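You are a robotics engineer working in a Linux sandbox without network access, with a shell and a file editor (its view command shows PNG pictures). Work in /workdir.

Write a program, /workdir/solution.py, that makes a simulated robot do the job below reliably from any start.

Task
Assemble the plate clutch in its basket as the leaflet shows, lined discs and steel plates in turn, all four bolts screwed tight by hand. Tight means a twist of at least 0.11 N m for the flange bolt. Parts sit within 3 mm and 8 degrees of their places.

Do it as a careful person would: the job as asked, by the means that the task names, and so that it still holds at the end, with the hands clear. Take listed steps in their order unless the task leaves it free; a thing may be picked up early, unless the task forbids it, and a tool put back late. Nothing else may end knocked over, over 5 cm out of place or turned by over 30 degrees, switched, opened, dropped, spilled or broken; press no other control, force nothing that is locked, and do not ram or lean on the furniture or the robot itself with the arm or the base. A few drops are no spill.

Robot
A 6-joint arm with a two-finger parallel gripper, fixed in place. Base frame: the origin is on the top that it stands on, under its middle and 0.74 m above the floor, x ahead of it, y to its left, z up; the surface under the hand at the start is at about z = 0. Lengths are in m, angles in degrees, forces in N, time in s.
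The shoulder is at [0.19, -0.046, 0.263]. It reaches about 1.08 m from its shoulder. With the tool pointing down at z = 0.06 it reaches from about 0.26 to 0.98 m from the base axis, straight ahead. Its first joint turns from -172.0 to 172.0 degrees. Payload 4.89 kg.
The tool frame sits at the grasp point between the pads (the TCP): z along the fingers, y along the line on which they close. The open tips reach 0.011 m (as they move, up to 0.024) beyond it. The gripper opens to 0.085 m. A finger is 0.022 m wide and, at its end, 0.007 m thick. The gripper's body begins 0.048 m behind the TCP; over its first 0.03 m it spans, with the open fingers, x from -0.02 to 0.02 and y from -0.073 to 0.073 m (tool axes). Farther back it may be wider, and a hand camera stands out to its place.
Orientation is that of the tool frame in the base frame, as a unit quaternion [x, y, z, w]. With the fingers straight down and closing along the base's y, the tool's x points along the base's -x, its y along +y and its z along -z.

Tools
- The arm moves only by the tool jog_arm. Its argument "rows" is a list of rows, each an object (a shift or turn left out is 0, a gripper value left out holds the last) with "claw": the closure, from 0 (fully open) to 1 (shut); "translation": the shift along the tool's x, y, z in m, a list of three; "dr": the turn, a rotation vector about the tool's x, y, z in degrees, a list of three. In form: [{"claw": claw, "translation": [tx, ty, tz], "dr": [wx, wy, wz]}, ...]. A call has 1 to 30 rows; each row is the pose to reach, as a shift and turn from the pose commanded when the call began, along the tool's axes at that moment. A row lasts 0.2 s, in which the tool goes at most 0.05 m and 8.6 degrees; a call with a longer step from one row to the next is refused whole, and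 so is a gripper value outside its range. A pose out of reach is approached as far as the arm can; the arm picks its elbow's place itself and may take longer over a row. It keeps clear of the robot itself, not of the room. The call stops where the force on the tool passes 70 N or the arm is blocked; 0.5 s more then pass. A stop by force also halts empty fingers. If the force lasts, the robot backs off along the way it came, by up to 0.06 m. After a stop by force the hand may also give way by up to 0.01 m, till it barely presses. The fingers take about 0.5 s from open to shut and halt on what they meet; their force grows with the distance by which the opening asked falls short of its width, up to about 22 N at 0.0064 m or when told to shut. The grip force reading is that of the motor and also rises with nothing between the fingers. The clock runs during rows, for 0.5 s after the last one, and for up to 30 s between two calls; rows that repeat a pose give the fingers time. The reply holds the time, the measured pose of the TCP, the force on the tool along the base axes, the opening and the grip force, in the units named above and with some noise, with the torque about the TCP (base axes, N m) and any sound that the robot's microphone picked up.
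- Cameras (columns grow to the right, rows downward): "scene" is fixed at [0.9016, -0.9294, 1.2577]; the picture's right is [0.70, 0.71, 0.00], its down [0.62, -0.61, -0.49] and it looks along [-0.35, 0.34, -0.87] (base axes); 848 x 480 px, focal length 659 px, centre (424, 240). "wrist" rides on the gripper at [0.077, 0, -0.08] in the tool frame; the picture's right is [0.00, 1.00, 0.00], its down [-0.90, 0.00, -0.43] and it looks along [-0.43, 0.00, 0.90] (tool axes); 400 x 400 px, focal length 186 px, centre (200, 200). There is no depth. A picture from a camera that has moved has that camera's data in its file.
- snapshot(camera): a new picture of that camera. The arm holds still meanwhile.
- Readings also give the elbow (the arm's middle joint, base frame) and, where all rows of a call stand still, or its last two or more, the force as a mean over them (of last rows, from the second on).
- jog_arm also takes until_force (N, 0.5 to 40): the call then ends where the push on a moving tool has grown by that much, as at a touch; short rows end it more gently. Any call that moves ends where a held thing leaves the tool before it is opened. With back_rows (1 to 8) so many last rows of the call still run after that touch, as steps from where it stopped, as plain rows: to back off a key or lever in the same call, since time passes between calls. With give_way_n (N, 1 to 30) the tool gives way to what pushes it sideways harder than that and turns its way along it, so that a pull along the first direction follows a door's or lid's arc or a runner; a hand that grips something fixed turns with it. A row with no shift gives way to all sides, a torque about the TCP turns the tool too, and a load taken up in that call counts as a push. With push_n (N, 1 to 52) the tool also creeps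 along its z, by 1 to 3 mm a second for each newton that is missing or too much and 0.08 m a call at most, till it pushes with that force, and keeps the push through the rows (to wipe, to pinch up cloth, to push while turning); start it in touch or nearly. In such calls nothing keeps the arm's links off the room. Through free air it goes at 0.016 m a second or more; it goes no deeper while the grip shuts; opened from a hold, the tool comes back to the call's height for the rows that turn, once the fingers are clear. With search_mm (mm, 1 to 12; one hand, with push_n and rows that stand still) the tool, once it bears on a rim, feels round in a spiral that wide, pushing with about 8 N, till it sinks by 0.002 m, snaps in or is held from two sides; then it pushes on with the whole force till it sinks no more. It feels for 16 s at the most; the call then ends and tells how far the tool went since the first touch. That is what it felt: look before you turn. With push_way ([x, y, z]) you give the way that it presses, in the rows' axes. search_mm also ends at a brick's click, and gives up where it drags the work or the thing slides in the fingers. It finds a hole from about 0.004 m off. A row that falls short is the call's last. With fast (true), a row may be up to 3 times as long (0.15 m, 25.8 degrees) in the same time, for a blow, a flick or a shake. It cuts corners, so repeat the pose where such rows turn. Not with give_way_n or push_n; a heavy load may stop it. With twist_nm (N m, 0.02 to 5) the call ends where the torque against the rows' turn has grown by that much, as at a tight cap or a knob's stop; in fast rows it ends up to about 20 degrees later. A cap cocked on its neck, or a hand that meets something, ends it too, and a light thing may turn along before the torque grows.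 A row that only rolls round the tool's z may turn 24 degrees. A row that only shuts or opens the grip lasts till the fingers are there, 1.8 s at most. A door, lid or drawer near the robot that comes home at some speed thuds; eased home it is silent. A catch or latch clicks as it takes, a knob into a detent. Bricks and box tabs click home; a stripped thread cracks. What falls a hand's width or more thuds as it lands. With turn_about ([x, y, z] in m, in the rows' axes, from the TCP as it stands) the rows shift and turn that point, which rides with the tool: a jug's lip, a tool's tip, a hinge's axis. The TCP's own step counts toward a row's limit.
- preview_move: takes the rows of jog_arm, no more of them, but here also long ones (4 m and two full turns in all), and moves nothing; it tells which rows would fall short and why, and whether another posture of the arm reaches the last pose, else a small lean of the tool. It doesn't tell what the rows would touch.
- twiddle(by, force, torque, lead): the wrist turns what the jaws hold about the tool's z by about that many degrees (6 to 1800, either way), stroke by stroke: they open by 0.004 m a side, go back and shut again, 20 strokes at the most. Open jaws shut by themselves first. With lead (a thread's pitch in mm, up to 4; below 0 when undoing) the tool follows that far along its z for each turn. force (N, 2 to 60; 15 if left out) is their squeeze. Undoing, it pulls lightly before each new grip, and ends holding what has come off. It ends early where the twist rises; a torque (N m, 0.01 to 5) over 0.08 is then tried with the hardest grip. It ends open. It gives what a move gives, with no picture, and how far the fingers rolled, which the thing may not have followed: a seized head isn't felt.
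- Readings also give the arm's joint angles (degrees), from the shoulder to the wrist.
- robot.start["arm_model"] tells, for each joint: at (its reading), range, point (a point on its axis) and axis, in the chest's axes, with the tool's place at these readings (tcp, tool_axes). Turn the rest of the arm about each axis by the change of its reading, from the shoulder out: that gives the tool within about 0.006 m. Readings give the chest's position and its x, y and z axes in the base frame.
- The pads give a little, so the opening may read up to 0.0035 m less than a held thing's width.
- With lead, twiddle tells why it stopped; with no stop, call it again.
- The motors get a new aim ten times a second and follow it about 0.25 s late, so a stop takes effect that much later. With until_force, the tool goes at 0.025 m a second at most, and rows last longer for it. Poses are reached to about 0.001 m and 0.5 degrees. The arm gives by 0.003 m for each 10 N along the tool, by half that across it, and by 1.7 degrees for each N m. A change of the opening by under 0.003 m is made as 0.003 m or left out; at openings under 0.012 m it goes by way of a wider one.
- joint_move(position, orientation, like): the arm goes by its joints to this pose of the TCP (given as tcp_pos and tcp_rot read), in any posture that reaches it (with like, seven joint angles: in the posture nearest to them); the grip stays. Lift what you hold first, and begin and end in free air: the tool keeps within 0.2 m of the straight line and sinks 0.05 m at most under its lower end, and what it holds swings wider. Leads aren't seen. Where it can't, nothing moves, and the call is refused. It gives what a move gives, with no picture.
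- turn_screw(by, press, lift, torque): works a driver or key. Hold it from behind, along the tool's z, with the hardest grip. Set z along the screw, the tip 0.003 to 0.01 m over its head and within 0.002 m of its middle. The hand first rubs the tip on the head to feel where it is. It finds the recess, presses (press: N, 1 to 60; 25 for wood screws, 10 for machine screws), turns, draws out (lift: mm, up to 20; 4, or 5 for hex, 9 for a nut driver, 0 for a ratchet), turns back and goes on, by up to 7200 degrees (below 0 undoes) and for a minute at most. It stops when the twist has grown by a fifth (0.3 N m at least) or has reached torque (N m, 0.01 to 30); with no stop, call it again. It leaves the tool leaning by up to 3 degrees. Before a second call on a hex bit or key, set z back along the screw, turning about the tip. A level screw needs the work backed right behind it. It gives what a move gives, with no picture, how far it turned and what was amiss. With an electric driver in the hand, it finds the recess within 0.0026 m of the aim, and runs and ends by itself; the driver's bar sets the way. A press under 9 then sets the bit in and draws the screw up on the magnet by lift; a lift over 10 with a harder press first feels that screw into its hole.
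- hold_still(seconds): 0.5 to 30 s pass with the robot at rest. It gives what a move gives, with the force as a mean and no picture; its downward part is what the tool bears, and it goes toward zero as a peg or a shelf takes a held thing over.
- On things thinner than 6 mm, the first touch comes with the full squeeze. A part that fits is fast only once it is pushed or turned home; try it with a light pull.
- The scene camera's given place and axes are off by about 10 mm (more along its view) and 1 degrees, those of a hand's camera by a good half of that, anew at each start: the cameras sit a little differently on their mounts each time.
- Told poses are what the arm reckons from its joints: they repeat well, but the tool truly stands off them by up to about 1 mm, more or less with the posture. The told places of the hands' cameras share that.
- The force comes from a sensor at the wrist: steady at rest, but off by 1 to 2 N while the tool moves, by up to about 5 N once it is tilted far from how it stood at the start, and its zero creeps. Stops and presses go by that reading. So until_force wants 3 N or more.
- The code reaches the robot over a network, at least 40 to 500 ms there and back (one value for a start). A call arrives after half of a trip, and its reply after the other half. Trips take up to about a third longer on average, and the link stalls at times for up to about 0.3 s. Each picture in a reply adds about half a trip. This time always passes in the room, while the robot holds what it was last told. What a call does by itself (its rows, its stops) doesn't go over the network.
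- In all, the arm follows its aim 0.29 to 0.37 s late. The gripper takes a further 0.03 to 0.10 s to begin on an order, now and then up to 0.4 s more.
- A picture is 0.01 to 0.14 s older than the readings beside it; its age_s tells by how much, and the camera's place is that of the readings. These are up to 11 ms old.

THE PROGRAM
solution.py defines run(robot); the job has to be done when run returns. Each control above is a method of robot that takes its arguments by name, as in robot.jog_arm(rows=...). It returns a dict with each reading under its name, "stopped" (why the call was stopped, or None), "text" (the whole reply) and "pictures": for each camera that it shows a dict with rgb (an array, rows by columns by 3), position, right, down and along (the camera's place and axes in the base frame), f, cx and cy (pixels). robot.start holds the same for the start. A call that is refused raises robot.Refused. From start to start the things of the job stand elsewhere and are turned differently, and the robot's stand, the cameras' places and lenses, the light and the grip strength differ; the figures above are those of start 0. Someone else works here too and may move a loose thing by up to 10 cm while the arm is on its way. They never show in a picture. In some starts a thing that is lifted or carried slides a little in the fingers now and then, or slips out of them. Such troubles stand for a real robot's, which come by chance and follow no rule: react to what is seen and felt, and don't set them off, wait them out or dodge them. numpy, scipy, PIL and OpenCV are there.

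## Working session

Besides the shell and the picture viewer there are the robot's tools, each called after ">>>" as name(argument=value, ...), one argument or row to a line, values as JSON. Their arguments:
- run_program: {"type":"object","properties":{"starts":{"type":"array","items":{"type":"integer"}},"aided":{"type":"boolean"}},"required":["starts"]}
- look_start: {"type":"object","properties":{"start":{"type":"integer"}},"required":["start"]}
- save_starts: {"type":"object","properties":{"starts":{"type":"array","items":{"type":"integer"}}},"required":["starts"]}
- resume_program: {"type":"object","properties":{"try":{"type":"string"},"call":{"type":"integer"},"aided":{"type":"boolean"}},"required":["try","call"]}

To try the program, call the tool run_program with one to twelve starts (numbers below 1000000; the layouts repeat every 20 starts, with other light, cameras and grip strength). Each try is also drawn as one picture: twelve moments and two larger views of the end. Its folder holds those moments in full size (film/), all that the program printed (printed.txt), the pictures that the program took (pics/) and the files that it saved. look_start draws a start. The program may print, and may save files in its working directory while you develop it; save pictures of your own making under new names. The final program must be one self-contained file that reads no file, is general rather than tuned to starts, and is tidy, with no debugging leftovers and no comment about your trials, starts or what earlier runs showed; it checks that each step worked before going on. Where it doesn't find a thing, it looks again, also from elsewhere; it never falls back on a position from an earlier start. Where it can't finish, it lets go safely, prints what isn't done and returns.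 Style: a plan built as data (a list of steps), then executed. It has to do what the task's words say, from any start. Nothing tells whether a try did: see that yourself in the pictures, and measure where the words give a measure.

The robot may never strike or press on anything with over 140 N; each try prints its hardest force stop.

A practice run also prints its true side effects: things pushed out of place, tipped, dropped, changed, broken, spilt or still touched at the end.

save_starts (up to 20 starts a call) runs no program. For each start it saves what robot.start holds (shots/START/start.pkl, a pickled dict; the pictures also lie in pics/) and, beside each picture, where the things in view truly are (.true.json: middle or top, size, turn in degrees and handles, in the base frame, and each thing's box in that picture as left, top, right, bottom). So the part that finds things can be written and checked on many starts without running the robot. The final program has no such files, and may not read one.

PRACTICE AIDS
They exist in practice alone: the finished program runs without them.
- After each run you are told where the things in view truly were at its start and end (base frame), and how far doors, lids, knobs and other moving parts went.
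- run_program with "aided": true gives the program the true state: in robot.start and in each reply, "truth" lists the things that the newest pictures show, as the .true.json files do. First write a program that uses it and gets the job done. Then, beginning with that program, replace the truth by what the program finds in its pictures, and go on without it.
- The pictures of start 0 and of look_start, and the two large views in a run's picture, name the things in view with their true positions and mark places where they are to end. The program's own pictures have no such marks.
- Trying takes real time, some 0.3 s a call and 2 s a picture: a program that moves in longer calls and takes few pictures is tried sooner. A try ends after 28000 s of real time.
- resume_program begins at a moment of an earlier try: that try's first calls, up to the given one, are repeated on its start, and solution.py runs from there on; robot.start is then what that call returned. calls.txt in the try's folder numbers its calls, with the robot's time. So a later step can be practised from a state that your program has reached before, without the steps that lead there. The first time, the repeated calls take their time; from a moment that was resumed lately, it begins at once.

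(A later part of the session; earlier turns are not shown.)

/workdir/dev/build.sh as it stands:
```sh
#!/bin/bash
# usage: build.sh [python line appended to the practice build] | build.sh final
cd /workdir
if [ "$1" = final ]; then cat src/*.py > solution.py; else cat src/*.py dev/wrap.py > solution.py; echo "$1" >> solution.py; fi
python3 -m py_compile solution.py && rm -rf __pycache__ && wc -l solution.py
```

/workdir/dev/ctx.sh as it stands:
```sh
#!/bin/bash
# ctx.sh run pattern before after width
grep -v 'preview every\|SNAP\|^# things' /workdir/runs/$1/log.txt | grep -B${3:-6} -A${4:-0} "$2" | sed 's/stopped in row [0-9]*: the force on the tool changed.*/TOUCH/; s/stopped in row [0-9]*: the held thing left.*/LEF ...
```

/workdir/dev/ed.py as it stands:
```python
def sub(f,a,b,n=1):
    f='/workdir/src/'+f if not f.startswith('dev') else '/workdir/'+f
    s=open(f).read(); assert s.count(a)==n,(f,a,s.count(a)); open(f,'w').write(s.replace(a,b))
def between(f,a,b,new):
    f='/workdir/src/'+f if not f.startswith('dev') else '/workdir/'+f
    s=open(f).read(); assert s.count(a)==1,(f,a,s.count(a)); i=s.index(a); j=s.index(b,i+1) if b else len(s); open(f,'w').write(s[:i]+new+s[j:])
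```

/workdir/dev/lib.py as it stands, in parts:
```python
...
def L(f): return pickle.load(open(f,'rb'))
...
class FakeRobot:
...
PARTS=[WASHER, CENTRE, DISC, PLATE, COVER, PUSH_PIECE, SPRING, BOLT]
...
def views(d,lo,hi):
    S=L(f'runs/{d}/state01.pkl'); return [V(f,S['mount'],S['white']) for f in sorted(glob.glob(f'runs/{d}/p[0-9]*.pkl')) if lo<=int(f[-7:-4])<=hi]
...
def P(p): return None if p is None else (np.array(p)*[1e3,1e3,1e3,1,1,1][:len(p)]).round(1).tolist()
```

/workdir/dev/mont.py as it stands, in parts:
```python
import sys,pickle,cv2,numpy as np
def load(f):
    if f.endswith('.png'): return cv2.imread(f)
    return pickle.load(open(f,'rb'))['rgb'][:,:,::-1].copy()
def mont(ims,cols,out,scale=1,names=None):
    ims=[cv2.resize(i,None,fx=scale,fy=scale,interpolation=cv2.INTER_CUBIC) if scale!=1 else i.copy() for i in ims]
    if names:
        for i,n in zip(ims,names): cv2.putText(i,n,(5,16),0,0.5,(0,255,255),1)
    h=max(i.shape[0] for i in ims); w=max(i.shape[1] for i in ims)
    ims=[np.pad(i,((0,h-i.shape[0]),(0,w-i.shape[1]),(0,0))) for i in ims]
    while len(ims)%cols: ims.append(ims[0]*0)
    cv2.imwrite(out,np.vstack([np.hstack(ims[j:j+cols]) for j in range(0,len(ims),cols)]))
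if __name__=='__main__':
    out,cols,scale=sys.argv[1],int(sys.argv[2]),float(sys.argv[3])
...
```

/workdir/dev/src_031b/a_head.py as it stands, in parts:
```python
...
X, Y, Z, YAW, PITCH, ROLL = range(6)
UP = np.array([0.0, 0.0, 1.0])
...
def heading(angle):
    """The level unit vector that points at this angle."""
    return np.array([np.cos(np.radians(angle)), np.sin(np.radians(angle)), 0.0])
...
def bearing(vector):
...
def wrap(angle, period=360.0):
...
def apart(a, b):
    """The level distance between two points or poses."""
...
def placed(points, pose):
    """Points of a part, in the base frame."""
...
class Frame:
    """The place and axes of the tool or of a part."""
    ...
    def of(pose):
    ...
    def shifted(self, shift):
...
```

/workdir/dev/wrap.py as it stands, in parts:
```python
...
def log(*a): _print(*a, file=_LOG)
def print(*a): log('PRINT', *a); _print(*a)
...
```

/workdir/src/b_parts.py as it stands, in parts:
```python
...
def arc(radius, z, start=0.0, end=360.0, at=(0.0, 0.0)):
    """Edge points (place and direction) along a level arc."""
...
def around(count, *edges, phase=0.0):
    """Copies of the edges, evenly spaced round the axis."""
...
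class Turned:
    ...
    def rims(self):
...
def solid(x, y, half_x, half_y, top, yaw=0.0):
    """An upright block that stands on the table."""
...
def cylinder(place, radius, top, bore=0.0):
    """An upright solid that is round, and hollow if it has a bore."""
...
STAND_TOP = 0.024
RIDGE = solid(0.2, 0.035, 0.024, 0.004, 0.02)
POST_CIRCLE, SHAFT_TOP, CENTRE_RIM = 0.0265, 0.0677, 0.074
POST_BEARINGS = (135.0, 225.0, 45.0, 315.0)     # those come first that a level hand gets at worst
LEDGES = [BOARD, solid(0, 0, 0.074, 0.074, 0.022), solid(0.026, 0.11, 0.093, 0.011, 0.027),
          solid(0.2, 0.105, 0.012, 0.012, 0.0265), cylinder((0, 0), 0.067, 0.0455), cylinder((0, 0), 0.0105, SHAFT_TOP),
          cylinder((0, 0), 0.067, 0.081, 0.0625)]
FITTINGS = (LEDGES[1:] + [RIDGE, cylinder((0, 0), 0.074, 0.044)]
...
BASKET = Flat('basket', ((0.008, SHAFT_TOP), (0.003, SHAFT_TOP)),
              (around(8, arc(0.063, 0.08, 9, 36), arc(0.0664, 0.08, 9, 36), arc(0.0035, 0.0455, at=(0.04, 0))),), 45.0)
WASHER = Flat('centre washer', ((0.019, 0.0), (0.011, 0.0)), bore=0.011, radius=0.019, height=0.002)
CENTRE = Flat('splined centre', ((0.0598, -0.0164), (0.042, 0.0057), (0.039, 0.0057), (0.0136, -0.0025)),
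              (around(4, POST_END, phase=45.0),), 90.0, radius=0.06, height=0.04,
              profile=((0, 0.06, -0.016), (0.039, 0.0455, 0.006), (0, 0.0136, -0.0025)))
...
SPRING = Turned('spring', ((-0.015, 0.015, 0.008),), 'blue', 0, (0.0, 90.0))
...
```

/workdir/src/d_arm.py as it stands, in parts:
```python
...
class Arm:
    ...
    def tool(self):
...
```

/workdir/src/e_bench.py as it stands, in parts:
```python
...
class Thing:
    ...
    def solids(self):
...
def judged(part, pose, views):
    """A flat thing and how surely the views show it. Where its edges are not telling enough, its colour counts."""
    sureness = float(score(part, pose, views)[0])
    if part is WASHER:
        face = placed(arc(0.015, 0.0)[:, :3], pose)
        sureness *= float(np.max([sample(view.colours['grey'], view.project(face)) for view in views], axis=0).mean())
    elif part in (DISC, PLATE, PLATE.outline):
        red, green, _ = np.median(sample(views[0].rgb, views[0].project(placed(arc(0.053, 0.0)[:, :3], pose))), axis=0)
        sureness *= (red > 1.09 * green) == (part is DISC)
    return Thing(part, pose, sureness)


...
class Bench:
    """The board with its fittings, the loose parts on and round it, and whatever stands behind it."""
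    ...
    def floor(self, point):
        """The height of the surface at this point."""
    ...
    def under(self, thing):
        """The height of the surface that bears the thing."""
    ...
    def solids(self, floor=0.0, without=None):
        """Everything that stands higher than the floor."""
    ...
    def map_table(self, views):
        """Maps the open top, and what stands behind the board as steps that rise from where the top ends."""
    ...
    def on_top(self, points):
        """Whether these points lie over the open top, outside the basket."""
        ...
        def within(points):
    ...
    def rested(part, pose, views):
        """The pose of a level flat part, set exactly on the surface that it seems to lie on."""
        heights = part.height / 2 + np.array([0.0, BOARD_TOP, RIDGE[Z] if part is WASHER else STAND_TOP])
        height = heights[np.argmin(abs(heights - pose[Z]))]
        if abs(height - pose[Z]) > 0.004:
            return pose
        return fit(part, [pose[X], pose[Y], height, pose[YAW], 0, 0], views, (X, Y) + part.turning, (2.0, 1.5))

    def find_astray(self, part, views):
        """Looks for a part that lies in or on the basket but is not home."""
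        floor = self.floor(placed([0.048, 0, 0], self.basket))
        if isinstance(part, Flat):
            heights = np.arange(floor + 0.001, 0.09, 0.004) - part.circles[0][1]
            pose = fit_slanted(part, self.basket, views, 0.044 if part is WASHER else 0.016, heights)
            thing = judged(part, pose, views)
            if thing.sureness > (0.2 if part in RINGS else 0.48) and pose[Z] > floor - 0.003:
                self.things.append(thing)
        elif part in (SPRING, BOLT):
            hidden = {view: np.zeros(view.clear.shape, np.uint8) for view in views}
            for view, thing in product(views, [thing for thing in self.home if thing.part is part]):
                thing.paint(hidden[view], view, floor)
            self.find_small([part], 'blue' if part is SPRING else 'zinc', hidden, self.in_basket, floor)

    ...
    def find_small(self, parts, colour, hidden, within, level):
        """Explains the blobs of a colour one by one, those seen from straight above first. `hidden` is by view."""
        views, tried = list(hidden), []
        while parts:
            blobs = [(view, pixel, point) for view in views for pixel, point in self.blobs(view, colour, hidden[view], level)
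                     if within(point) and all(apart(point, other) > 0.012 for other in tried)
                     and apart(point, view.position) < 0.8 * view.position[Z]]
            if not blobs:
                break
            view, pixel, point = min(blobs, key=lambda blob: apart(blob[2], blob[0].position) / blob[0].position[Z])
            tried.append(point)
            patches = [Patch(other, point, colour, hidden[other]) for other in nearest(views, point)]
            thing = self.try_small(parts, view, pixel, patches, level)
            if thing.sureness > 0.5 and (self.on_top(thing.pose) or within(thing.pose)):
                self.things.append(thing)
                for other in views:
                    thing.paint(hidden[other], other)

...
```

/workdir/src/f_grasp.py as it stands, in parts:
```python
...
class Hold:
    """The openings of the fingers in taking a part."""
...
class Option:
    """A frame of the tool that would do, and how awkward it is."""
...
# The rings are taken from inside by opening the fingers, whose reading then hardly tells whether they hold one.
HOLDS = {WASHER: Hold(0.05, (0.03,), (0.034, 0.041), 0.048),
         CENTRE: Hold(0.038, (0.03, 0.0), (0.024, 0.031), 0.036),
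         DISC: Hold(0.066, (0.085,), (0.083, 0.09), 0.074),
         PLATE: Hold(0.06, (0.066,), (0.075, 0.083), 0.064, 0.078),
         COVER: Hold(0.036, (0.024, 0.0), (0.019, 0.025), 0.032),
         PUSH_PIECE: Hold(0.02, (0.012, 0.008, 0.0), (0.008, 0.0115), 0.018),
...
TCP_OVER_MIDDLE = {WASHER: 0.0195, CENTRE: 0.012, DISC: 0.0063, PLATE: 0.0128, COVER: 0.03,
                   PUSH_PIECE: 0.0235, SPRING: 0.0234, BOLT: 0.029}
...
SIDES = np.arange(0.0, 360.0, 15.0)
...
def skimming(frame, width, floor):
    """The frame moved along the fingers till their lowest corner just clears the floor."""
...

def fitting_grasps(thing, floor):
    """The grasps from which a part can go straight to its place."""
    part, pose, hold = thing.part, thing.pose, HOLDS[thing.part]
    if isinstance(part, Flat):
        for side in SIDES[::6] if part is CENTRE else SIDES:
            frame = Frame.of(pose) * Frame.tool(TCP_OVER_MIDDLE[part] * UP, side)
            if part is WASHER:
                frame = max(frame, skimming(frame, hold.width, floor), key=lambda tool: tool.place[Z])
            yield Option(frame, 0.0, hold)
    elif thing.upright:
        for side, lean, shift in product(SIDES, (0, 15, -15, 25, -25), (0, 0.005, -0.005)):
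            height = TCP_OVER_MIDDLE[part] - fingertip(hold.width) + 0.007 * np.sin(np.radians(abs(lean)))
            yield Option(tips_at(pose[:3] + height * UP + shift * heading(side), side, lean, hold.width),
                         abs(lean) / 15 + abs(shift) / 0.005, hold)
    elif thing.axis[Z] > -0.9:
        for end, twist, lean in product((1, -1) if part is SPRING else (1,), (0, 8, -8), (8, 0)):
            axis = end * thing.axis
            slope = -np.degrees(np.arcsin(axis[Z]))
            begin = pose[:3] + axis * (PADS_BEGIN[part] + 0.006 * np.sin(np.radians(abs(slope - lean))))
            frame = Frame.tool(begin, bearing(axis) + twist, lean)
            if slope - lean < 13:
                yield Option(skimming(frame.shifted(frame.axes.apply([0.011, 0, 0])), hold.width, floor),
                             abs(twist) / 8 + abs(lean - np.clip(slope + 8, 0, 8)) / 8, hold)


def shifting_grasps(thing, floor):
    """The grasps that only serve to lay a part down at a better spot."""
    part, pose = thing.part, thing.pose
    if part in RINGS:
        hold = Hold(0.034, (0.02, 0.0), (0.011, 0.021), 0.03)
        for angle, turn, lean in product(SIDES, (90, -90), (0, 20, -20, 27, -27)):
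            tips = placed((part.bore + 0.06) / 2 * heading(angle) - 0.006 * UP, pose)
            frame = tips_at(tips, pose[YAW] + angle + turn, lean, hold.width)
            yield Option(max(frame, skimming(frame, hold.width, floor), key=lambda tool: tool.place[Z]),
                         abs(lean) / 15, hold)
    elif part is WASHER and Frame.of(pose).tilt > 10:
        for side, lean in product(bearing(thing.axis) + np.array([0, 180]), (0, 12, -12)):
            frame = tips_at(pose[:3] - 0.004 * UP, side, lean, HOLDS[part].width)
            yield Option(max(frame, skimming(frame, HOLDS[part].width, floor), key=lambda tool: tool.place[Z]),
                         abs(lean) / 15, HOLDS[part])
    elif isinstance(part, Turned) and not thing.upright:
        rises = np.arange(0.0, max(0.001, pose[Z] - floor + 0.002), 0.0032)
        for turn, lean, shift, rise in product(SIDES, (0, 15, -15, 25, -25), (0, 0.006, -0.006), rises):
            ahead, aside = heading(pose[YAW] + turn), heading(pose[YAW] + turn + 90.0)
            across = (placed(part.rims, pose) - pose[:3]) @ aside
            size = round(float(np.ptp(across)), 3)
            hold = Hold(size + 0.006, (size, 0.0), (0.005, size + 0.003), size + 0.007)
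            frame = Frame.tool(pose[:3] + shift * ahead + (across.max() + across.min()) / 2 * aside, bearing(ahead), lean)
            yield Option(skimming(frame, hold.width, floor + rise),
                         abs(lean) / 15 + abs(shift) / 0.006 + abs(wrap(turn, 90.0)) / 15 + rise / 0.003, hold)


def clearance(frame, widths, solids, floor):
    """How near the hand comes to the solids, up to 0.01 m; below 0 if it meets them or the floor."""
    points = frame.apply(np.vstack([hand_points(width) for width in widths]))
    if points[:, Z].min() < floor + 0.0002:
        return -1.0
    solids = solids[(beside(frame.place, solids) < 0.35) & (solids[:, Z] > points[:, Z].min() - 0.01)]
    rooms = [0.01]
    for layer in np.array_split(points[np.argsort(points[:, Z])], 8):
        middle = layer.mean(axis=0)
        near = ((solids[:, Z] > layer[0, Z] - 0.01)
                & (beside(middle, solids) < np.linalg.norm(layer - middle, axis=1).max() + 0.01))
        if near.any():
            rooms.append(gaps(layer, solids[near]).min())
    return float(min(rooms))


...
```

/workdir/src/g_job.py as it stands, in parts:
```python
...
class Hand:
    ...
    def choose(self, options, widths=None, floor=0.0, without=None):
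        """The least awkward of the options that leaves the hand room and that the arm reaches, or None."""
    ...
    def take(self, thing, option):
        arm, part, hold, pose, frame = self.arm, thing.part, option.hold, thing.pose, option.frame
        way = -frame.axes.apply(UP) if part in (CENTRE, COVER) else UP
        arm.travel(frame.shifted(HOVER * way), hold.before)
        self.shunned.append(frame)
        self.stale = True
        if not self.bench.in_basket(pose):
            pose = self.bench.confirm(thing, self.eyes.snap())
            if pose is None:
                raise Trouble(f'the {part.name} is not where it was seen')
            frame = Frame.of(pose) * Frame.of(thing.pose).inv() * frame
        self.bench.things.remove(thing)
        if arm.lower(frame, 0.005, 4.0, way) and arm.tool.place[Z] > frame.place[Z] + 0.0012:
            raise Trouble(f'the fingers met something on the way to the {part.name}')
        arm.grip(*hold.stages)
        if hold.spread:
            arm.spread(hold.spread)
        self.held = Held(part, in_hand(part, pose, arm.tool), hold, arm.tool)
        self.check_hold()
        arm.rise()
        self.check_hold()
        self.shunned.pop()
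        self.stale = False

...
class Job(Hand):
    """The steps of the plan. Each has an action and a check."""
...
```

```bash
cd /workdir; grep -n '# things' runs/032_start144/log.txt | sed 's/|/\n/g' | grep -E 'things|spring' ; cat > dev/t13.py <<'E'
from lib import *
for k in range(1,8):
    f=f'runs/032_start144/state{k:02d}.pkl'
    if os.path.exists(f):
        d=L(f); print(k,d['step'],[(P(p)[:3],round(s,2)) for i,p,s in d['things'] if PARTS[i] is SPRING])
E
python3 dev/t13.py
```

```text
34:# things d disc [337, -770, 26, 0, 0] 0.72 
 spring [377, -526, 27, 0, 0] 0.69 
 spring [341, -533, 27, 0, 0] 0.77 
 spring [498, -355, 27, 0, 0] 0.75 
 spring [258, -520, 27, 0, 0] 0.79 
246:# things d disc [337, -770, 26, 0, 0] 0.73 
 spring [341, -533, 27, 0, 0] 0.75 
 spring [469, -397, 20, 180, 89] 0.71 
1 centre washer []
2 splined centre [([376.6, -525.6, 27.0], 0.69), ([340.9, -533.0, 27.0], 0.77), ([498.2, -355.2, 27.0], 0.75), ([257.9, -519.9, 27.0], 0.79)]
3 spring cover [([376.6, -525.6, 27.0], 0.69), ([340.9, -533.0, 27.0], 0.77), ([498.2, -355.2, 27.0], 0.75), ([257.9, -519.9, 27.0], 0.79)]
4 spring 1 [([376.6, -525.6, 27.0], 0.69), ([340.9, -533.0, 27.0], 0.77), ([498.2, -355.2, 27.0], 0.75), ([257.9, -519.9, 27.0], 0.79)]
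5 spring 2 [([340.9, -533.0, 27.0], 0.77), ([498.2, -355.2, 27.0], 0.75), ([339.8, -533.8, 27.0], 0.79), ([466.8, -396.7, 18.3], 0.73)]
6 spring 3 [([340.9, -533.0, 27.0], 0.77), ([339.8, -533.8, 27.0], 0.79), ([466.8, -396.7, 18.3], 0.73)]
7 spring 4 [([340.6, -533.3, 27.0], 0.75)]
```

```bash
cd /workdir; cat dev/ed.py; cat > /tmp/e1.py <<'E'
exec(open('dev/ed.py').read())
sub('b_parts.py', "POST_CIRCLE, SHAFT_TOP, CENTRE_RIM = 0.0265, 0.0677, 0.074", "POST_CIRCLE, BASKET_FLOOR, SHAFT_TOP, CENTRE_RIM = 0.0265, 0.0455, 0.0677, 0.074")
sub('b_parts.py', """          solid(0.2, 0.105, 0.012, 0.012, 0.0265), cylinder((0, 0), 0.067, 0.0455), cylinder((0, 0), 0.0105, SHAFT_TOP),
          cylinder((0, 0), 0.067, 0.081, 0.0625)]""", """          solid(0.2, 0.105, 0.012, 0.012, 0.0265), cylinder((0, 0), 0.067, BASKET_FLOOR),
          cylinder((0, 0), 0.0105, SHAFT_TOP), cylinder((0, 0), 0.067, 0.081, 0.0625)]""")
sub('b_parts.py', """              (around(8, arc(0.063, 0.08, 9, 36), arc(0.0664, 0.08, 9, 36), arc(0.0035, 0.0455, at=(0.04, 0))),), 45.0)""",
"""              (around(8, arc(0.063, 0.08, 9, 36), arc(0.0664, 0.08, 9, 36), arc(0.0035, BASKET_FLOOR, at=(0.04, 0))),),
              45.0)""")
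sub('e_bench.py', "RIDGE[Z] if part is WASHER else STAND_TOP])", "RIDGE[Z] if part is WASHER else STAND_TOP, BASKET_FLOOR])")
sub('e_bench.py', """            thing = judged(part, pose, views)
            if thing.sureness > (0.2""", """            if part is WASHER and Frame.of(pose).tilt < 8:
                pose = self.rested(part, pose, views)
            thing = judged(part, pose, views)
            if thing.sureness > (0.2""")
sub('e_bench.py', """            if thing.sureness > 0.5 and (self.on_top(thing.pose) or within(thing.pose)):""",
"""            known = any(apart(thing.pose, other.pose) < 0.008 for other in self.things if other.part in parts)
            if thing.sureness > 0.5 and not known and (self.on_top(thing.pose) or within(thing.pose)):""")
sub('f_grasp.py', "HOLDS = {WASHER: Hold(0.05, (0.03,)", "HOLDS = {WASHER: Hold(0.047, (0.03,)")
sub('f_grasp.py', """    if isinstance(part, Flat):
        for side in SIDES[::6] if part is CENTRE else SIDES:
            frame = Frame.of(pose) * Frame.tool(TCP_OVER_MIDDLE[part] * UP, side)
            if part is WASHER:
                frame = max(frame, skimming(frame, hold.width, floor), key=lambda tool: tool.place[Z])
            yield Option(frame, 0.0, hold)
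""", """    if part is WASHER:
        for side, shift in product(SIDES, (0, 0.004, -0.004, 0.007, -0.007)):
            frame = Frame.of(pose) * Frame.tool(TCP_OVER_MIDDLE[part] * UP + shift * heading(side), side)
            yield Option(off_floor(frame, hold.width, floor), abs(shift) / 0.004, hold)
    elif isinstance(part, Flat):
        for side in SIDES[::6] if part is CENTRE else SIDES:
            yield Option(Frame.of(pose) * Frame.tool(TCP_OVER_MIDDLE[part] * UP, side), 0.0, hold)
""")
sub('f_grasp.py', """def fitting_grasps(thing, floor):""", """def off_floor(frame, width, floor):
    \"\"\"The frame, drawn back if the fingertips would meet the floor.\"\"\"
    return max(frame, skimming(frame, width, floor), key=lambda tool: tool.place[Z])


def fitting_grasps(thing, floor):""")
sub('f_grasp.py', """            yield Option(max(frame, skimming(frame, hold.width, floor), key=lambda tool: tool.place[Z]),
                         abs(lean) / 15, hold)""", """            yield Option(off_floor(frame, hold.width, floor), abs(lean) / 15, hold)""")
sub('f_grasp.py', """            yield Option(max(frame, skimming(frame, HOLDS[part].width, floor), key=lambda tool: tool.place[Z]),
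                         abs(lean) / 15, HOLDS[part])""", """            yield Option(off_floor(frame, HOLDS[part].width, floor), abs(lean) / 15, HOLDS[part])""")
between('f_grasp.py', "        rises = np.arange(0.0, max(0.001", "def clearance(", """        rims = placed(part.rims, pose) - pose[:3]
        highest = pose[Z] + rims[..., Z].max() - 0.0035 - floor
        for turn, lean, shift in product(SIDES, (0, 15, -15, 25, -25), (0, 0.006, -0.006)):
            ahead, aside = heading(pose[YAW] + turn), heading(pose[YAW] + turn + 90.0)
            across = rims @ aside
            size = round(float(np.ptp(across)), 3)
            hold = Hold(size + 0.006, (size, 0.0), (0.005, size + 0.003), size + 0.007)
            frame = Frame.tool(pose[:3] + shift * ahead + (across.max() + across.min()) / 2 * aside, bearing(ahead), lean)
            awkward = abs(lean) / 10 + abs(shift) / 0.006 + abs(wrap(turn, 90.0)) / 15
            for rise in np.arange(0.0, max(0.001, highest - 0.011 * np.sin(np.radians(abs(lean)))), 0.0025):
                yield Option(skimming(frame, hold.width, floor + rise), awkward + rise / 0.003, hold)


""")
sub('g_job.py', """        self.bench.things.remove(thing)
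""", """        self.bench.things.remove(thing)
        if part is WASHER:      # it is so thin that the fingertips have to brush what it lies on
            frame = frame.shifted(-0.001 * UP)
""")
E
python3 /tmp/e1.py; sed -n '/^def shifting/,/^def clear/p' src/f_grasp.py
```

```text
def sub(f,a,b,n=1):
    f='/workdir/src/'+f if not f.startswith('dev') else '/workdir/'+f
    s=open(f).read(); assert s.count(a)==n,(f,a,s.count(a)); open(f,'w').write(s.replace(a,b))
def between(f,a,b,new):
    f='/workdir/src/'+f if not f.startswith('dev') else '/workdir/'+f
    s=open(f).read(); assert s.count(a)==1,(f,a,s.count(a)); i=s.index(a); j=s.index(b,i+1) if b else len(s); open(f,'w').write(s[:i]+new+s[j:])
def shifting_grasps(thing, floor):
    """The grasps that only serve to lay a part down at a better spot."""
    part, pose = thing.part, thing.pose
    if part in RINGS:
        hold = Hold(0.034, (0.02, 0.0), (0.011, 0.021), 0.03)
        for angle, turn, lean in product(SIDES, (90, -90), (0, 20, -20, 27, -27)):
            tips = placed((part.bore + 0.06) / 2 * heading(angle) - 0.006 * UP, pose)
            frame = tips_at(tips, pose[YAW] + angle + turn, lean, hold.width)
            yield Option(off_floor(frame, hold.width, floor), abs(lean) / 15, hold)
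    elif part is WASHER and Frame.of(pose).tilt > 10:
        for side, lean in product(bearing(thing.axis) + np.array([0, 180]), (0, 12, -12)):
            frame = tips_at(pose[:3] - 0.004 * UP, side, lean, HOLDS[part].width)
            yield Option(off_floor(frame, HOLDS[part].width, floor), abs(lean) / 15, HOLDS[part])
    elif isinstance(part, Turned) and not thing.upright:
        rims = placed(part.rims, pose) - pose[:3]
        highest = pose[Z] + rims[..., Z].max() - 0.0035 - floor
        for turn, lean, shift in product(SIDES, (0, 15, -15, 25, -25), (0, 0.006, -0.006)):
            ahead, aside = heading(pose[YAW] + turn), heading(pose[YAW] + turn + 90.0)
            across = rims @ aside
            size = round(float(np.ptp(across)), 3)
            hold = Hold(size + 0.006, (size, 0.0), (0.005, size + 0.003), size + 0.007)
            frame = Frame.tool(pose[:3] + shift * ahead + (across.max() + across.min()) / 2 * aside, bearing(ahead), lean)
            awkward = abs(lean) / 10 + abs(shift) / 0.006 + abs(wrap(turn, 90.0)) / 15
            for rise in np.arange(0.0, max(0.001, highest - 0.011 * np.sin(np.radians(abs(lean)))), 0.0025):
                yield Option(skimming(frame, hold.width, floor + rise), awkward + rise / 0.003, hold)


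def clearance(frame, widths, solids, floor):
```

```bash
cd /workdir; cat > dev/t13.py <<'E'
from lib import *
import re,time
for r in (141,143,147,155):
    d=f'032_start{r}'; Ls=open(f'runs/{d}/log.txt').read().split('\n'); i=[k for k,l in enumerate(Ls) if l=='# search basket'][0]
    ns=[int(l.split()[0]) for l in Ls[i:i+12] if l.endswith('SNAP')][:3]
    S=L(f'runs/{d}/state01.pkl'); j=Job(FakeRobot(S['basket'])); b=j.bench=Bench(S['basket'])
    b.map_table(views(d,13,30)[:8]); vs=views(d,ns[0],ns[-1]); t=time.time()
    b.find_astray(WASHER,vs); th=b.things[0]; o=j.choose(fitting_grasps(th,b.under(th)),floor=b.under(th),without=th)
    print(r,P(th.pose),round(th.sureness,2),b.under(th),o and (P(o.frame.place),round(o.frame.side),o.awkward,clearance(o.frame,(0.047,),b.solids(b.under(th),th),0)),time.time()-t)
E
python3 dev/t13.py
```

```text
141 [328.9, -387.7, 46.5, 0.0, 0.0, 0.0] 0.66 0.04549999999999999 ([324.0, -392.7, 68.9], 45, 1.75, 0.0006044752105235779) 9.700660467147827
143 [264.1, -439.6, 46.5, 0.0, 0.0, 0.0] 0.85 0.0455 ([270.2, -436.1, 68.9], 30, 1.75, 0.0005349200083571565) 10.571947813034058
147 [316.4, -411.8, 46.5, -0.0, 0.0, 0.0] 0.78 0.0455 ([316.4, -411.8, 68.9], 0, 0.0, 0.005244166361281874) 10.390950202941895
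155 [346.6, -321.0, 46.5, 0.0, 0.0, 0.0] 0.66 0.0455 ([346.6, -328.0, 68.9], 270, 1.75, 0.002219806933430081) 9.866690874099731
```

```bash
cd /workdir; python3 - <<'E'
exec(open('dev/ed.py').read())
sub('f_grasp.py', "for side, shift in product(SIDES, (0, 0.004, -0.004, 0.007, -0.007)):", "for side, shift in product(range(0, 360, 5), (0, 0.004, -0.004, 0.0075, -0.0075)):")
E
python3 dev/t13.py; dev/build.sh "$(cat dev/inject.py)"
```

```text
141 [328.9, -387.7, 46.5, 0.0, 0.0, 0.0] 0.66 0.04549999999999999 ([323.2, -392.5, 68.9], 40, 1.875, 0.0030462136721593133) 9.731195449829102
143 [264.1, -439.6, 46.5, 0.0, 0.0, 0.0] 0.85 0.0455 ([270.3, -435.3, 68.9], 35, 1.875, 0.003139849062948445) 10.156229019165039
147 [316.4, -411.8, 46.5, -0.0, 0.0, 0.0] 0.78 0.0455 ([316.4, -411.8, 68.9], 0, 0.0, 0.005244166361281874) 9.80537223815918
155 [346.6, -321.0, 46.5, 0.0, 0.0, 0.0] 0.66 0.0455 ([346.6, -328.5, 68.9], 270, 1.875, 0.0026096728204458644) 9.569177865982056
2000 solution.py
```

>>> run_program(
  starts=[141,143,147,155,145,149],
  aided=true,
)

```text
start 141: the program ran to its end; ended at 545 s after 252 calls; force stops 0; side effects: none; picture: runs/033_start141/film.png
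truly, at the start (base frame, m): centre washer middle [0.497, -0.38, 0.021], turned 90.0 degrees; splined centre middle [0.467, -0.485, 0.032], turned 90.0 degrees; lined disc middle [0.287, -0.626, 0.026], turned 90.0 degrees; toothed steel plate middle [0.287, -0.204, 0.025], turned 90.0 degrees; lined disc middle [0.287, -0.77, 0.026], turned 90.0 degrees; toothed steel plate middle [0.287, -0.06, 0.025], turned 90.0 degrees; lined disc middle [0.457, -0.626, 0.026], turned 90.0 degrees; toothed steel plate middle [0.457, -0.204, 0.025], turned 90.0 degrees; lined disc middle [0.457, -0.77, 0.026], turned 90.0 degrees; push piece middle [0.445, -0.341, 0.03], turned 142.0 degrees; spring cover middle [0.457, -0.06, 0.027], turned 90.0 degrees; blue spring middle [0.374, -0.525, 0.027], turned 90.0 degrees; blue spring middle [0.316, -0.534, 0.027], turned -163.0 degrees; blue spring middle [0.278, -0.525, 0.027], turned 90.0 degrees; blue spring middle [0.238, -0.537, 0.027], turned 143.0 degrees; flange bolt middle [0.399, -0.343, 0.022], turned -62.0 degrees
truly, at the end (base frame, m): centre washer middle [0.339, -0.415, 0.046], turned 89.0 degrees; splined centre middle [0.467, -0.485, 0.032], turned 90.0 degrees; lined disc middle [0.287, -0.626, 0.026], turned 90.0 degrees; toothed steel plate middle [0.287, -0.204, 0.025], turned 90.0 degrees; lined disc middle [0.287, -0.77, 0.026], turned 90.0 degrees; toothed steel plate middle [0.287, -0.06, 0.025], turned 90.0 degrees; lined disc middle [0.457, -0.626, 0.026], turned 90.0 degrees; toothed steel plate middle [0.457, -0.204, 0.025], turned 90.0 degrees; lined disc middle [0.457, -0.77, 0.026], turned 90.0 degrees; push piece middle [0.445, -0.341, 0.03], turned 142.0 degrees; spring cover middle [0.457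, -0.06, 0.027], turned 90.0 degrees; blue spring middle [0.374, -0.525, 0.027], turned 90.0 degrees; blue spring middle [0.316, -0.534, 0.027], turned -163.0 degrees; blue spring middle [0.278, -0.525, 0.027], turned 90.0 degrees; blue spring middle [0.238, -0.537, 0.027], turned 143.0 degrees; flange bolt middle [0.399, -0.343, 0.022], turned -62.0 degrees
centre washer: dropped on purpose
centre washer: the fingers do not hold the centre washer
centre washer: the fingers do not hold the centre washer
centre washer: the fingers do not hold the centre washer
centre washer: the fingers do not hold the centre washer
centre washer: the fingers do not hold the centre washer
centre washer: the fingers do not hold the centre washer
centre washer: the fingers do not hold the centre washer
LEFT ['centre washer'] time 544.4

start 143: the program ran to its end; ended at 483 s after 250 calls; force stops 0; side effects: none; picture: runs/033_start143/film.png
truly, at the start (base frame, m): centre washer middle [0.497, -0.38, 0.021], turned 90.0 degrees; splined centre middle [0.467, -0.485, 0.032], turned 90.0 degrees; lined disc middle [0.287, -0.626, 0.026], turned 90.0 degrees; toothed steel plate middle [0.287, -0.204, 0.025], turned 90.0 degrees; lined disc middle [0.287, -0.77, 0.026], turned 90.0 degrees; toothed steel plate middle [0.287, -0.06, 0.025], turned 90.0 degrees; lined disc middle [0.457, -0.626, 0.026], turned 90.0 degrees; toothed steel plate middle [0.457, -0.204, 0.025], turned 90.0 degrees; lined disc middle [0.457, -0.77, 0.026], turned 90.0 degrees; push piece middle [0.45, -0.323, 0.03], turned -86.0 degrees; spring cover middle [0.457, -0.06, 0.027], turned 90.0 degrees; blue spring middle [0.374, -0.525, 0.027], turned 90.0 degrees; blue spring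 middle [0.414, -0.346, 0.027], turned 90.0 degrees; blue spring middle [0.278, -0.525, 0.027], turned 90.0 degrees; blue spring middle [0.341, -0.533, 0.027], turned -45.0 degrees; flange bolt middle [0.403, -0.381, 0.022], turned 26.0 degrees
truly, at the end (base frame, m): centre washer middle [0.262, -0.434, 0.046], turned 91.0 degrees; splined centre middle [0.467, -0.485, 0.032], turned 90.0 degrees; lined disc middle [0.287, -0.626, 0.026], turned 90.0 degrees; toothed steel plate middle [0.287, -0.204, 0.025], turned 90.0 degrees; lined disc middle [0.287, -0.77, 0.026], turned 90.0 degrees; toothed steel plate middle [0.287, -0.06, 0.025], turned 90.0 degrees; lined disc middle [0.457, -0.626, 0.026], turned 90.0 degrees; toothed steel plate middle [0.457, -0.204, 0.025], turned 90.0 degrees; lined disc middle [0.457, -0.77, 0.026], turned 90.0 degrees; push piece middle [0.45, -0.323, 0.03], turned -86.0 degrees; spring cover middle [0.457, -0.06, 0.027], turned 90.0 degrees; blue spring middle [0.374, -0.525, 0.027], turned 90.0 degrees; blue spring middle [0.414, -0.346, 0.027], turned 90.0 degrees; blue spring middle [0.278, -0.525, 0.027], turned 90.0 degrees; blue spring middle [0.341, -0.533, 0.027], turned -45.0 degrees; flange bolt middle [0.402, -0.376, 0.022], turned 83.0 degrees
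centre washer: dropped on purpose
centre washer: the fingers do not hold the centre washer
centre washer: the fingers do not hold the centre washer
centre washer: the fingers do not hold the centre washer
centre washer: the fingers do not hold the centre washer
centre washer: the fingers do not hold the centre washer
centre washer: the fingers do not hold the centre washer
centre washer: the fingers do not hold the centre washer
LEFT ['centre washer'] time 482.7

start 147: the program ran to its end; ended at 499 s after 253 calls; force stops 0; side effects: none; picture: runs/033_start147/film.png
truly, at the start (base frame, m): centre washer middle [0.547, -0.38, 0.021], turned 90.0 degrees; splined centre middle [0.517, -0.485, 0.032], turned 90.0 degrees; lined disc middle [0.337, -0.626, 0.026], turned 90.0 degrees; toothed steel plate middle [0.337, -0.204, 0.025], turned 90.0 degrees; lined disc middle [0.337, -0.77, 0.026], turned 90.0 degrees; toothed steel plate middle [0.337, -0.06, 0.025], turned 90.0 degrees; lined disc middle [0.507, -0.626, 0.026], turned 90.0 degrees; toothed steel plate middle [0.507, -0.204, 0.025], turned 90.0 degrees; lined disc middle [0.507, -0.77, 0.026], turned 90.0 degrees; push piece middle [0.464, -0.354, 0.03], turned -92.0 degrees; spring cover middle [0.507, -0.06, 0.027], turned 90.0 degrees; blue spring middle [0.424, -0.525, 0.027], turned 90.0 degrees; blue spring middle [0.376, -0.525, 0.027], turned 90.0 degrees; blue spring middle [0.318, -0.512, 0.027], turned 11.0 degrees; blue spring middle [0.253, -0.519, 0.027], turned 92.0 degrees; flange bolt middle [0.444, -0.305, 0.026], turned 90.0 degrees
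truly, at the end (base frame, m): centre washer middle [0.342, -0.451, 0.046], turned 81.0 degrees; splined centre middle [0.517, -0.485, 0.032], turned 90.0 degrees; lined disc middle [0.337, -0.626, 0.026], turned 90.0 degrees; toothed steel plate middle [0.337, -0.204, 0.025], turned 90.0 degrees; lined disc middle [0.337, -0.77, 0.026], turned 90.0 degrees; toothed steel plate middle [0.337, -0.06, 0.025], turned 90.0 degrees; lined disc middle [0.507, -0.626, 0.026], turned 90.0 degrees; toothed steel plate middle [0.507, -0.204, 0.025], turned 90.0 degrees; lined disc middle [0.507, -0.77, 0.026], turned 90.0 degrees; push piece middle [0.464, -0.354, 0.03], turned -92.0 degrees; spring cover middle [0.507, -0.06, 0.027], turned 90.0 degrees; blue spring middle [0.424, -0.525, 0.027], turned 90.0 degrees; blue spring middle [0.376, -0.525, 0.027], turned 90.0 degrees; blue spring middle [0.318, -0.512, 0.027], turned 11.0 degrees; blue spring middle [0.253, -0.519, 0.027], turned 92.0 degrees; flange bolt middle [0.444, -0.305, 0.026], turned 90.0 degrees
centre washer: dropped on purpose
centre washer: the fingers do not hold the centre washer
centre washer: the fingers do not hold the centre washer
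centre washer: the fingers do not hold the centre washer
centre washer: the fingers do not hold the centre washer
centre washer: the fingers do not hold the centre washer
centre washer: the fingers do not hold the centre washer
centre washer: the fingers do not hold the centre washer
LEFT ['centre washer'] time 498.9

start 155: the program ran to its end; ended at 508 s after 251 calls; force stops 0; side effects: none; picture: runs/033_start155/film.png
truly, at the start (base frame, m): centre washer middle [0.547, -0.33, 0.021], turned 90.0 degrees; splined centre middle [0.517, -0.435, 0.032], turned 90.0 degrees; lined disc middle [0.337, -0.576, 0.026], turned 90.0 degrees; toothed steel plate middle [0.337, -0.154, 0.025], turned 90.0 degrees; lined disc middle [0.337, -0.72, 0.026], turned 90.0 degrees; toothed steel plate middle [0.337, -0.01, 0.025], turned 90.0 degrees; lined disc middle [0.507, -0.576, 0.026], turned 90.0 degrees; toothed steel plate middle [0.507, -0.154, 0.025], turned 90.0 degrees; lined disc middle [0.507, -0.72, 0.026], turned 90.0 degrees; push piece middle [0.506, -0.263, 0.03], turned 173.0 degrees; spring cover middle [0.507, -0.01, 0.027], turned 90.0 degrees; blue spring middle [0.409, -0.467, 0.027], turned -117.0 degrees; blue spring middle [0.376, -0.475, 0.027], turned 90.0 degrees; blue spring middle [0.256, -0.471, 0.027], turned 150.0 degrees; blue spring middle [0.294, -0.474, 0.027], turned 10.0 degrees; flange bolt middle [0.447, -0.284, 0.022], turned -141.0 degrees
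truly, at the end (base frame, m): centre washer middle [0.348, -0.383, 0.06], turned 124.0 degrees; splined centre middle [0.517, -0.435, 0.032], turned 90.0 degrees; lined disc middle [0.337, -0.576, 0.026], turned 90.0 degrees; toothed steel plate middle [0.337, -0.154, 0.025], turned 90.0 degrees; lined disc middle [0.337, -0.72, 0.026], turned 90.0 degrees; toothed steel plate middle [0.337, -0.01, 0.025], turned 90.0 degrees; lined disc middle [0.507, -0.576, 0.026], turned 90.0 degrees; toothed steel plate middle [0.507, -0.154, 0.025], turned 90.0 degrees; lined disc middle [0.507, -0.72, 0.026], turned 90.0 degrees; push piece middle [0.506, -0.263, 0.03], turned 173.0 degrees; spring cover middle [0.507, -0.01, 0.027], turned 90.0 degrees; blue spring middle [0.409, -0.467, 0.027], turned -117.0 degrees; blue spring middle [0.376, -0.475, 0.027], turned 90.0 degrees; blue spring middle [0.256, -0.471, 0.027], turned 150.0 degrees; blue spring middle [0.294, -0.474, 0.027], turned 10.0 degrees; flange bolt middle [0.442, -0.281, 0.022], turned 162.0 degrees
centre washer: dropped on purpose
centre washer: the fingers do not hold the centre washer
centre washer: the fingers do not hold the centre washer
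centre washer: the fingers do not hold the centre washer
centre washer: the fingers do not hold the centre washer
centre washer: the fingers do not hold the centre washer
centre washer: the fingers do not hold the centre washer
centre washer: the fingers do not hold the centre washer
LEFT ['centre washer'] time 508.2

start 145: the program ran to its end; ended at 574 s after 274 calls; force stops 0; side effects: none; picture: runs/033_start145/film.png
truly, at the start (base frame, m): centre washer middle [0.547, -0.38, 0.021], turned 90.0 degrees; splined centre middle [0.517, -0.485, 0.032], turned 90.0 degrees; lined disc middle [0.337, -0.626, 0.026], turned 90.0 degrees; toothed steel plate middle [0.337, -0.204, 0.025], turned 90.0 degrees; lined disc middle [0.337, -0.77, 0.026], turned 90.0 degrees; toothed steel plate middle [0.337, -0.06, 0.025], turned 90.0 degrees; lined disc middle [0.507, -0.626, 0.026], turned 90.0 degrees; toothed steel plate middle [0.507, -0.204, 0.025], turned 90.0 degrees; lined disc middle [0.507, -0.77, 0.026], turned 90.0 degrees; push piece middle [0.547, -0.31, 0.032], turned 90.0 degrees; spring cover middle [0.507, -0.06, 0.027], turned 90.0 degrees; blue spring middle [0.424, -0.525, 0.027], turned 90.0 degrees; blue spring middle [0.468, -0.339, 0.027], turned -160.0 degrees; blue spring middle [0.49, -0.385, 0.027], turned -64.0 degrees; blue spring middle [0.28, -0.525, 0.027], turned 90.0 degrees; flange bolt middle [0.444, -0.305, 0.026], turned 90.0 degrees
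truly, at the end (base frame, m): splined centre middle [0.347, -0.423, 0.083], turned 90.0 degrees; lined disc middle [0.337, -0.626, 0.026], turned 90.0 degrees; toothed steel plate middle [0.337, -0.204, 0.025], turned 90.0 degrees; lined disc middle [0.337, -0.77, 0.026], turned 90.0 degrees; toothed steel plate middle [0.337, -0.06, 0.025], turned 90.0 degrees; lined disc middle [0.507, -0.626, 0.026], turned 90.0 degrees; toothed steel plate middle [0.507, -0.204, 0.025], turned 90.0 degrees; lined disc middle [0.507, -0.77, 0.026], turned 90.0 degrees; push piece middle [0.547, -0.31, 0.032], turned 90.0 degrees; spring cover middle [0.507, -0.06, 0.027], turned 90.0 degrees; blue spring middle [0.424, -0.525, 0.027], turned 90.0 degrees; blue spring middle [0.468, -0.339, 0.027], turned -160.0 degrees; blue spring middle [0.49, -0.385, 0.027], turned -64.0 degrees; blue spring middle [0.28, -0.525, 0.027], turned 90.0 degrees; flange bolt middle [0.444, -0.305, 0.026], turned 90.0 degrees; flange bolt middle [0.396, -0.305, 0.026], turned 90.0 degrees
centre washer: dropped on purpose
centre washer: the fingers do not hold the centre washer
centre washer: the part slipped out of the fingers
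centre washer: the fingers do not hold the centre washer
centre washer: the fingers do not hold the centre washer
centre washer: the fingers do not hold the centre washer
centre washer: there is no room to lay the centre washer down
splined centre: dropped on purpose
splined centre: no splined centre is within reach
splined centre: no splined centre is within reach
CRASH ution.py", line 1916, in new
    if after: after(self, r, *a, **k)
              ~~~~~^^^^^^^^^^^^^^^^^^
  File "solution.py", line 1998, in _rec
    if _nos[0] > 1: _nos[0] = 0; raise RuntimeError('giving up')
                                 ^^^^^^^^^^^^^^^^^^^^^^^^^^^^^^^
RuntimeError: giving up

start 149: the program ran to its end; ended at 157 s after 91 calls; force stops 0; side effects: none; picture: runs/033_start149/film.png
truly, at the start (base frame, m): centre washer middle [0.497, -0.38, 0.021], turned 90.0 degrees; splined centre middle [0.467, -0.485, 0.032], turned 90.0 degrees; lined disc middle [0.287, -0.626, 0.026], turned 90.0 degrees; toothed steel plate middle [0.287, -0.204, 0.025], turned 90.0 degrees; lined disc middle [0.287, -0.77, 0.026], turned 90.0 degrees; toothed steel plate middle [0.287, -0.06, 0.025], turned 90.0 degrees; lined disc middle [0.457, -0.626, 0.026], turned 90.0 degrees; toothed steel plate middle [0.457, -0.204, 0.025], turned 90.0 degrees; lined disc middle [0.457, -0.77, 0.026], turned 90.0 degrees; push piece middle [0.401, -0.344, 0.03], turned -86.0 degrees; spring cover middle [0.457, -0.06, 0.027], turned 90.0 degrees; blue spring middle [0.374, -0.525, 0.027], turned 90.0 degrees; blue spring middle [0.326, -0.525, 0.027], turned 90.0 degrees; blue spring middle [0.278, -0.525, 0.027], turned 90.0 degrees; blue spring middle [0.23, -0.525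, 0.027], turned 90.0 degrees; flange bolt middle [0.419, -0.391, 0.022], turned 6.0 degrees
truly, at the end (base frame, m): splined centre middle [0.29, -0.422, 0.084], turned 92.0 degrees; lined disc middle [0.287, -0.626, 0.026], turned 90.0 degrees; toothed steel plate middle [0.287, -0.204, 0.025], turned 90.0 degrees; lined disc middle [0.287, -0.77, 0.026], turned 90.0 degrees; toothed steel plate middle [0.287, -0.06, 0.025], turned 90.0 degrees; lined disc middle [0.457, -0.626, 0.026], turned 90.0 degrees; toothed steel plate middle [0.457, -0.204, 0.025], turned 90.0 degrees; lined disc middle [0.457, -0.77, 0.026], turned 90.0 degrees; push piece middle [0.401, -0.344, 0.03], turned -86.0 degrees; spring cover middle [0.457, -0.06, 0.027], turned 90.0 degrees; blue spring middle [0.374, -0.525, 0.027], turned 90.0 degrees; blue spring middle [0.326, -0.525, 0.027], turned 90.0 degrees; blue spring middle [0.278, -0.525, 0.027], turned 90.0 degrees; blue spring middle [0.23, -0.525, 0.027], turned 90.0 degrees; flange bolt middle [0.42, -0.386, 0.022], turned 62.0 degrees; flange bolt middle [0.346, -0.305, 0.026], turned 90.0 degrees
centre washer: dropped on purpose
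splined centre: dropped on purpose
splined centre: no splined centre is within reach
splined centre: no splined centre is within reach
CRASH ution.py", line 1916, in new
    if after: after(self, r, *a, **k)
              ~~~~~^^^^^^^^^^^^^^^^^^
  File "solution.py", line 1998, in _rec
    if _nos[0] > 1: _nos[0] = 0; raise RuntimeError('giving up')
                                 ^^^^^^^^^^^^^^^^^^^^^^^^^^^^^^^
RuntimeError: giving up
```

```bash
cd /workdir; dev/ctx.sh 033_start141 'DROP' 0 48 200; echo; dev/ctx.sh 033_start147 'DROP' 0 32 200
```

```text
# DROP centre washer off 40
39 t70 2 [336. -414.4 144.5] s-1 l0 j109 F [-0.3, 0.1, -0.9] w48.0 g0
PRINT centre washer: dropped on purpose
40 t72 1 [335.8 -414.2 164.9] s-1 l0 j109 F [-0.4, -0.1, -1.1] w48.0 g0
41 t74 7 [219.7 -415.4 125.4] s0 l0 j94 F [-0.1, 0.3, -0.4] w50.8 g0
# check False [([0.338, -0.419, 0.046], 0)] []
# search basket
43 t77 7 [218.8 -414.8 124.7] s-0 l0 j94 F [0.1, 0.5, 0.1] w50.8 g0
45 t80 6 [259.8 -465.4 139.3] s-0 l0 j98 F [-0.7, 1.0, 0.1] w50.8 g0
47 t82 5 [259.8 -364.9 140.1] s-0 l0 j100 F [-0.5, 0.0, -0.6] w50.8 g0
# astray [(array([336.3, -419. , 46.5, 0. , 0. , 0. ]), 0.79, 'err [-1.7 0. 0.5] yaw -90.0 tilt 0')] [([0.338, -0.419, 0.046], 0)]
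# take centre washer [336.3 -419. 46.5 0. 0. 0. ] awk 1.0 side -5 tilt 0 room 2.2
50 t96 9 [332.4 -418.8 104.2] s-5 l0 j112 F [0.1, 0.1, 0.4] w46.9 g0
51 t99 8 until=4.0 [332.6 -419. 67.5] s-5 l0 j113 F [-0.7, 0.0, 0.2] w46.9 g0
52 t100 2 [332.7 -419.8 70.9] s-5 l0 j112 F [-0.2, 0.7, 8.5] w30.4 g1
# abandon
53 t102 2 [332.7 -419.8 71.1] s-5 l0 j112 F [-0.5, -0.1, 0.0] w48.0 g0
PRINT centre washer: the fingers do not hold the centre washer
54 t104 4 [332.4 -418.9 164.9] s-5 l0 j112 F [-0.1, -0.2, -0.8] w48.0 g0
55 t106 7 [219.7 -414.9 124.6] s-0 l0 j94 F [-0.9, -0.2, 0.2] w50.8 g0
# check False [([0.338, -0.416, 0.046], 0)] []
# survey 2
57 t108 1 [219.9 -414.1 164.5] s-0 l0 j94 F [-0.3, -0.3, -0.4] w50.8 g0
58 t111 9 [247.8 -715.1 190.2] s-0 l0 j94 F [0.1, 0.8, -0.2] w84.7 g0
60 t114 7 [249.1 -514.9 189.5] s-0 l0 j96 F [-0.2, 0.1, -0.6] w84.7 g0
62 t117 7 [249. -315.1 189.5] s0 l0 j99 F [-1.0, -0.4, 0.3] w84.7 g0
64 t120 7 [287.7 -137.3 190.2] s-0 l0 j119 F [-0.6, 0.0, -0.4] w84.7 g0
66 t122 5 [421.1 -116.1 189.8] s-0 l0 j142 F [-0.4, -0.5, -0.3] w84.7 g0
68 t125 7 [420. -316. 190.4] s-0 l0 j123 F [-0.2, 0.0, -0.3] w84.7 g0
70 t128 7 [419.7 -515.7 190.4] s0 l0 j112 F [0.0, 0.8, 0.0] w84.7 g0
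72 t132 7 [418.2 -715.8 190.9] s-0 l0 j107 F [-0.3, 0.8, 0.0] w84.7 g0
# search basket
74 t142 13 [219.6 -414.9 123.6] s-0 l0 j94 F [0.3, -0.3, 0.0] w49.9 g0
76 t145 6 [260.3 -465.1 139.5] s-0 l0 j98 F [0.1, 0.9, -0.1] w49.9 g0
78 t148 5 [258.6 -365. 140.3] s0 l0 j100 F [-0.2, -0.1, -0.4] w49.9 g0
# astray [(array([336.6, -416. , 46.5, -0. , 0. , 0. ]), 0.77, 'err [-1.4 -0. 0.5] yaw -90.0 tilt 0')] [([0.338, -0.416, 0.046], 0)]
# take centre washer [336.6 -416. 46.5 -0. 0. 0. ] awk 1.9 side 0 tilt 0 room 4.5
81 t165 9 [329.1 -416.2 103.9] s0 l0 j107 F [0.1, -0.3, 0.4] w46.9 g0
82 t168 8 until=4.0 [329.3 -416.1 67.4] s-0 l0 j108 F [-0.3, -0.2, 0.2] w46.9 g0
83 t170 2 [329.2 -416.8 70.8] s-0 l0 j108 F [1.7, 0.0, 4.9] w29.9 g0
# abandon
84 t172 2 [329.2 -416.9 71.1] s-0 l0 j108 F [0.5, 0.1, -0.4] w48.0 g0
PRINT centre washer: the fingers do not hold the centre washer
85 t174 4 [328.9 -415.9 165. ] s-0 l0 j108 F [0.3, 0.4, -0.3] w48.0 g0
86 t176 7 [219. -414.5 124.7] s-0 l0 j94 F [-0.6, 0.5, 0.4] w50.8 g0
# check False [([0.338, -0.412, 0.046], 0)] []
# survey 2
88 t178 1 [220. -414.5 165.2] s-0 l0 j94 F [0.1, 0.2, -1.4] w50.8 g0
89 t181 9 [248.8 -715.5 190.3] s-0 l0 j95 F [-0.5, 0.4, -0.3] w84.7 g0

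# DROP centre washer off 32
39 t58 2 [324.8 -438.5 152. ] s1 l0 j105 F [0.6, 0.3, -0.4] w47.5 g0
PRINT centre washer: dropped on purpose
40 t58 1 [325. -438.8 164.9] s1 l0 j105 F [0.7, 0.1, -0.4] w47.5 g0
41 t60 6 [269.9 -414.3 124.4] s0 l0 j100 F [0.5, -0.1, 0.1] w50.8 g0
# check False [([0.325, -0.439, 0.047], 2)] []
# search basket
43 t63 7 [270.1 -414.3 126. ] s0 l0 j100 F [0.4, 0.2, -0.1] w50.8 g0
45 t65 6 [309.5 -464.1 138.9] s-0 l0 j104 F [-0.2, 0.3, -0.3] w50.8 g0
47 t67 7 [309. -363.8 139.8] s0 l0 j107 F [0.3, -0.1, -0.1] w50.8 g0
# astray [(array([324.9, -437.3, 46.5, -0. , 0. , 0. ]), 0.85, 'err [-0.1 1.7 -0.5] yaw -82.0 tilt 2')] [([0.325, -0.439, 0.047], 2)]
# take centre washer [324.9 -437.3 46.5 -0. 0. 0. ] awk 0.0 side 45 tilt 0 room 4.7
50 t80 13 [325.6 -438.1 104.5] s45 l0 j61 F [-0.3, -0.1, -0.1] w46.8 g0
51 t81 1 [325. -436.8 104.5] s45 l0 j61 F [0.5, -0.3, -0.2] w46.8 g0
52 t84 8 until=4.0 [325.3 -436.8 68.7] s45 l0 j61 F [0.0, -0.5, 0.0] w46.8 g0
53 t85 2 [325.2 -436.8 70.6] s45 l0 j61 F [0.0, 0.7, 5.1] w30.1 g1
# abandon
54 t87 2 [325.2 -436.8 70.7] s45 l0 j61 F [0.3, -0.2, 0.1] w47.5 g0
PRINT centre washer: the fingers do not hold the centre washer
55 t88 4 [325.3 -436.5 165.3] s45 l0 j61 F [0.3, 0.1, -0.8] w47.5 g0
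56 t91 10 [269.3 -413.5 125.6] s0 l0 j100 F [-0.1, 0.0, -0.1] w50.8 g0
# check False [([0.327, -0.441, 0.047], 2)] []
# survey 2
58 t92 1 [269.7 -413.8 164.8] s0 l0 j100 F [0.1, -0.2, -0.7] w50.8 g0
59 t95 9 [301.3 -713.9 189.9] s0 l0 j98 F [0.2, -0.1, -0.6] w85.1 g0
61 t97 7 [299.7 -514.1 190.4] s0 l0 j101 F [-0.1, 0.0, -0.3] w85.1 g0
63 t100 7 [297.8 -314. 190. ] s0 l0 j107 F [0.5, 0.1, -0.2] w85.1 g0
65 t102 7 [299.8 -113.7 189.3] s0 l0 j124 F [0.1, 0.3, -0.4] w85.1 g0
67 t104 6 [468.6 -113.4 189.2] s0 l0 j146 F [0.7, -0.1, -0.4] w85.1 g0
69 t106 7 [469.8 -314.3 190. ] s0 l0 j127 F [0.4, -0.1, -0.4] w85.1 g0
71 t108 7 [469.1 -514. 189.5] s0 l0 j117 F [0.5, 0.6, -0.1] w85.1 g0
73 t111 7 [470.5 -713.7 189.4] s0 l0 j110 F [0.4, -0.5, -0.1] w85.1 g0
# search basket
```

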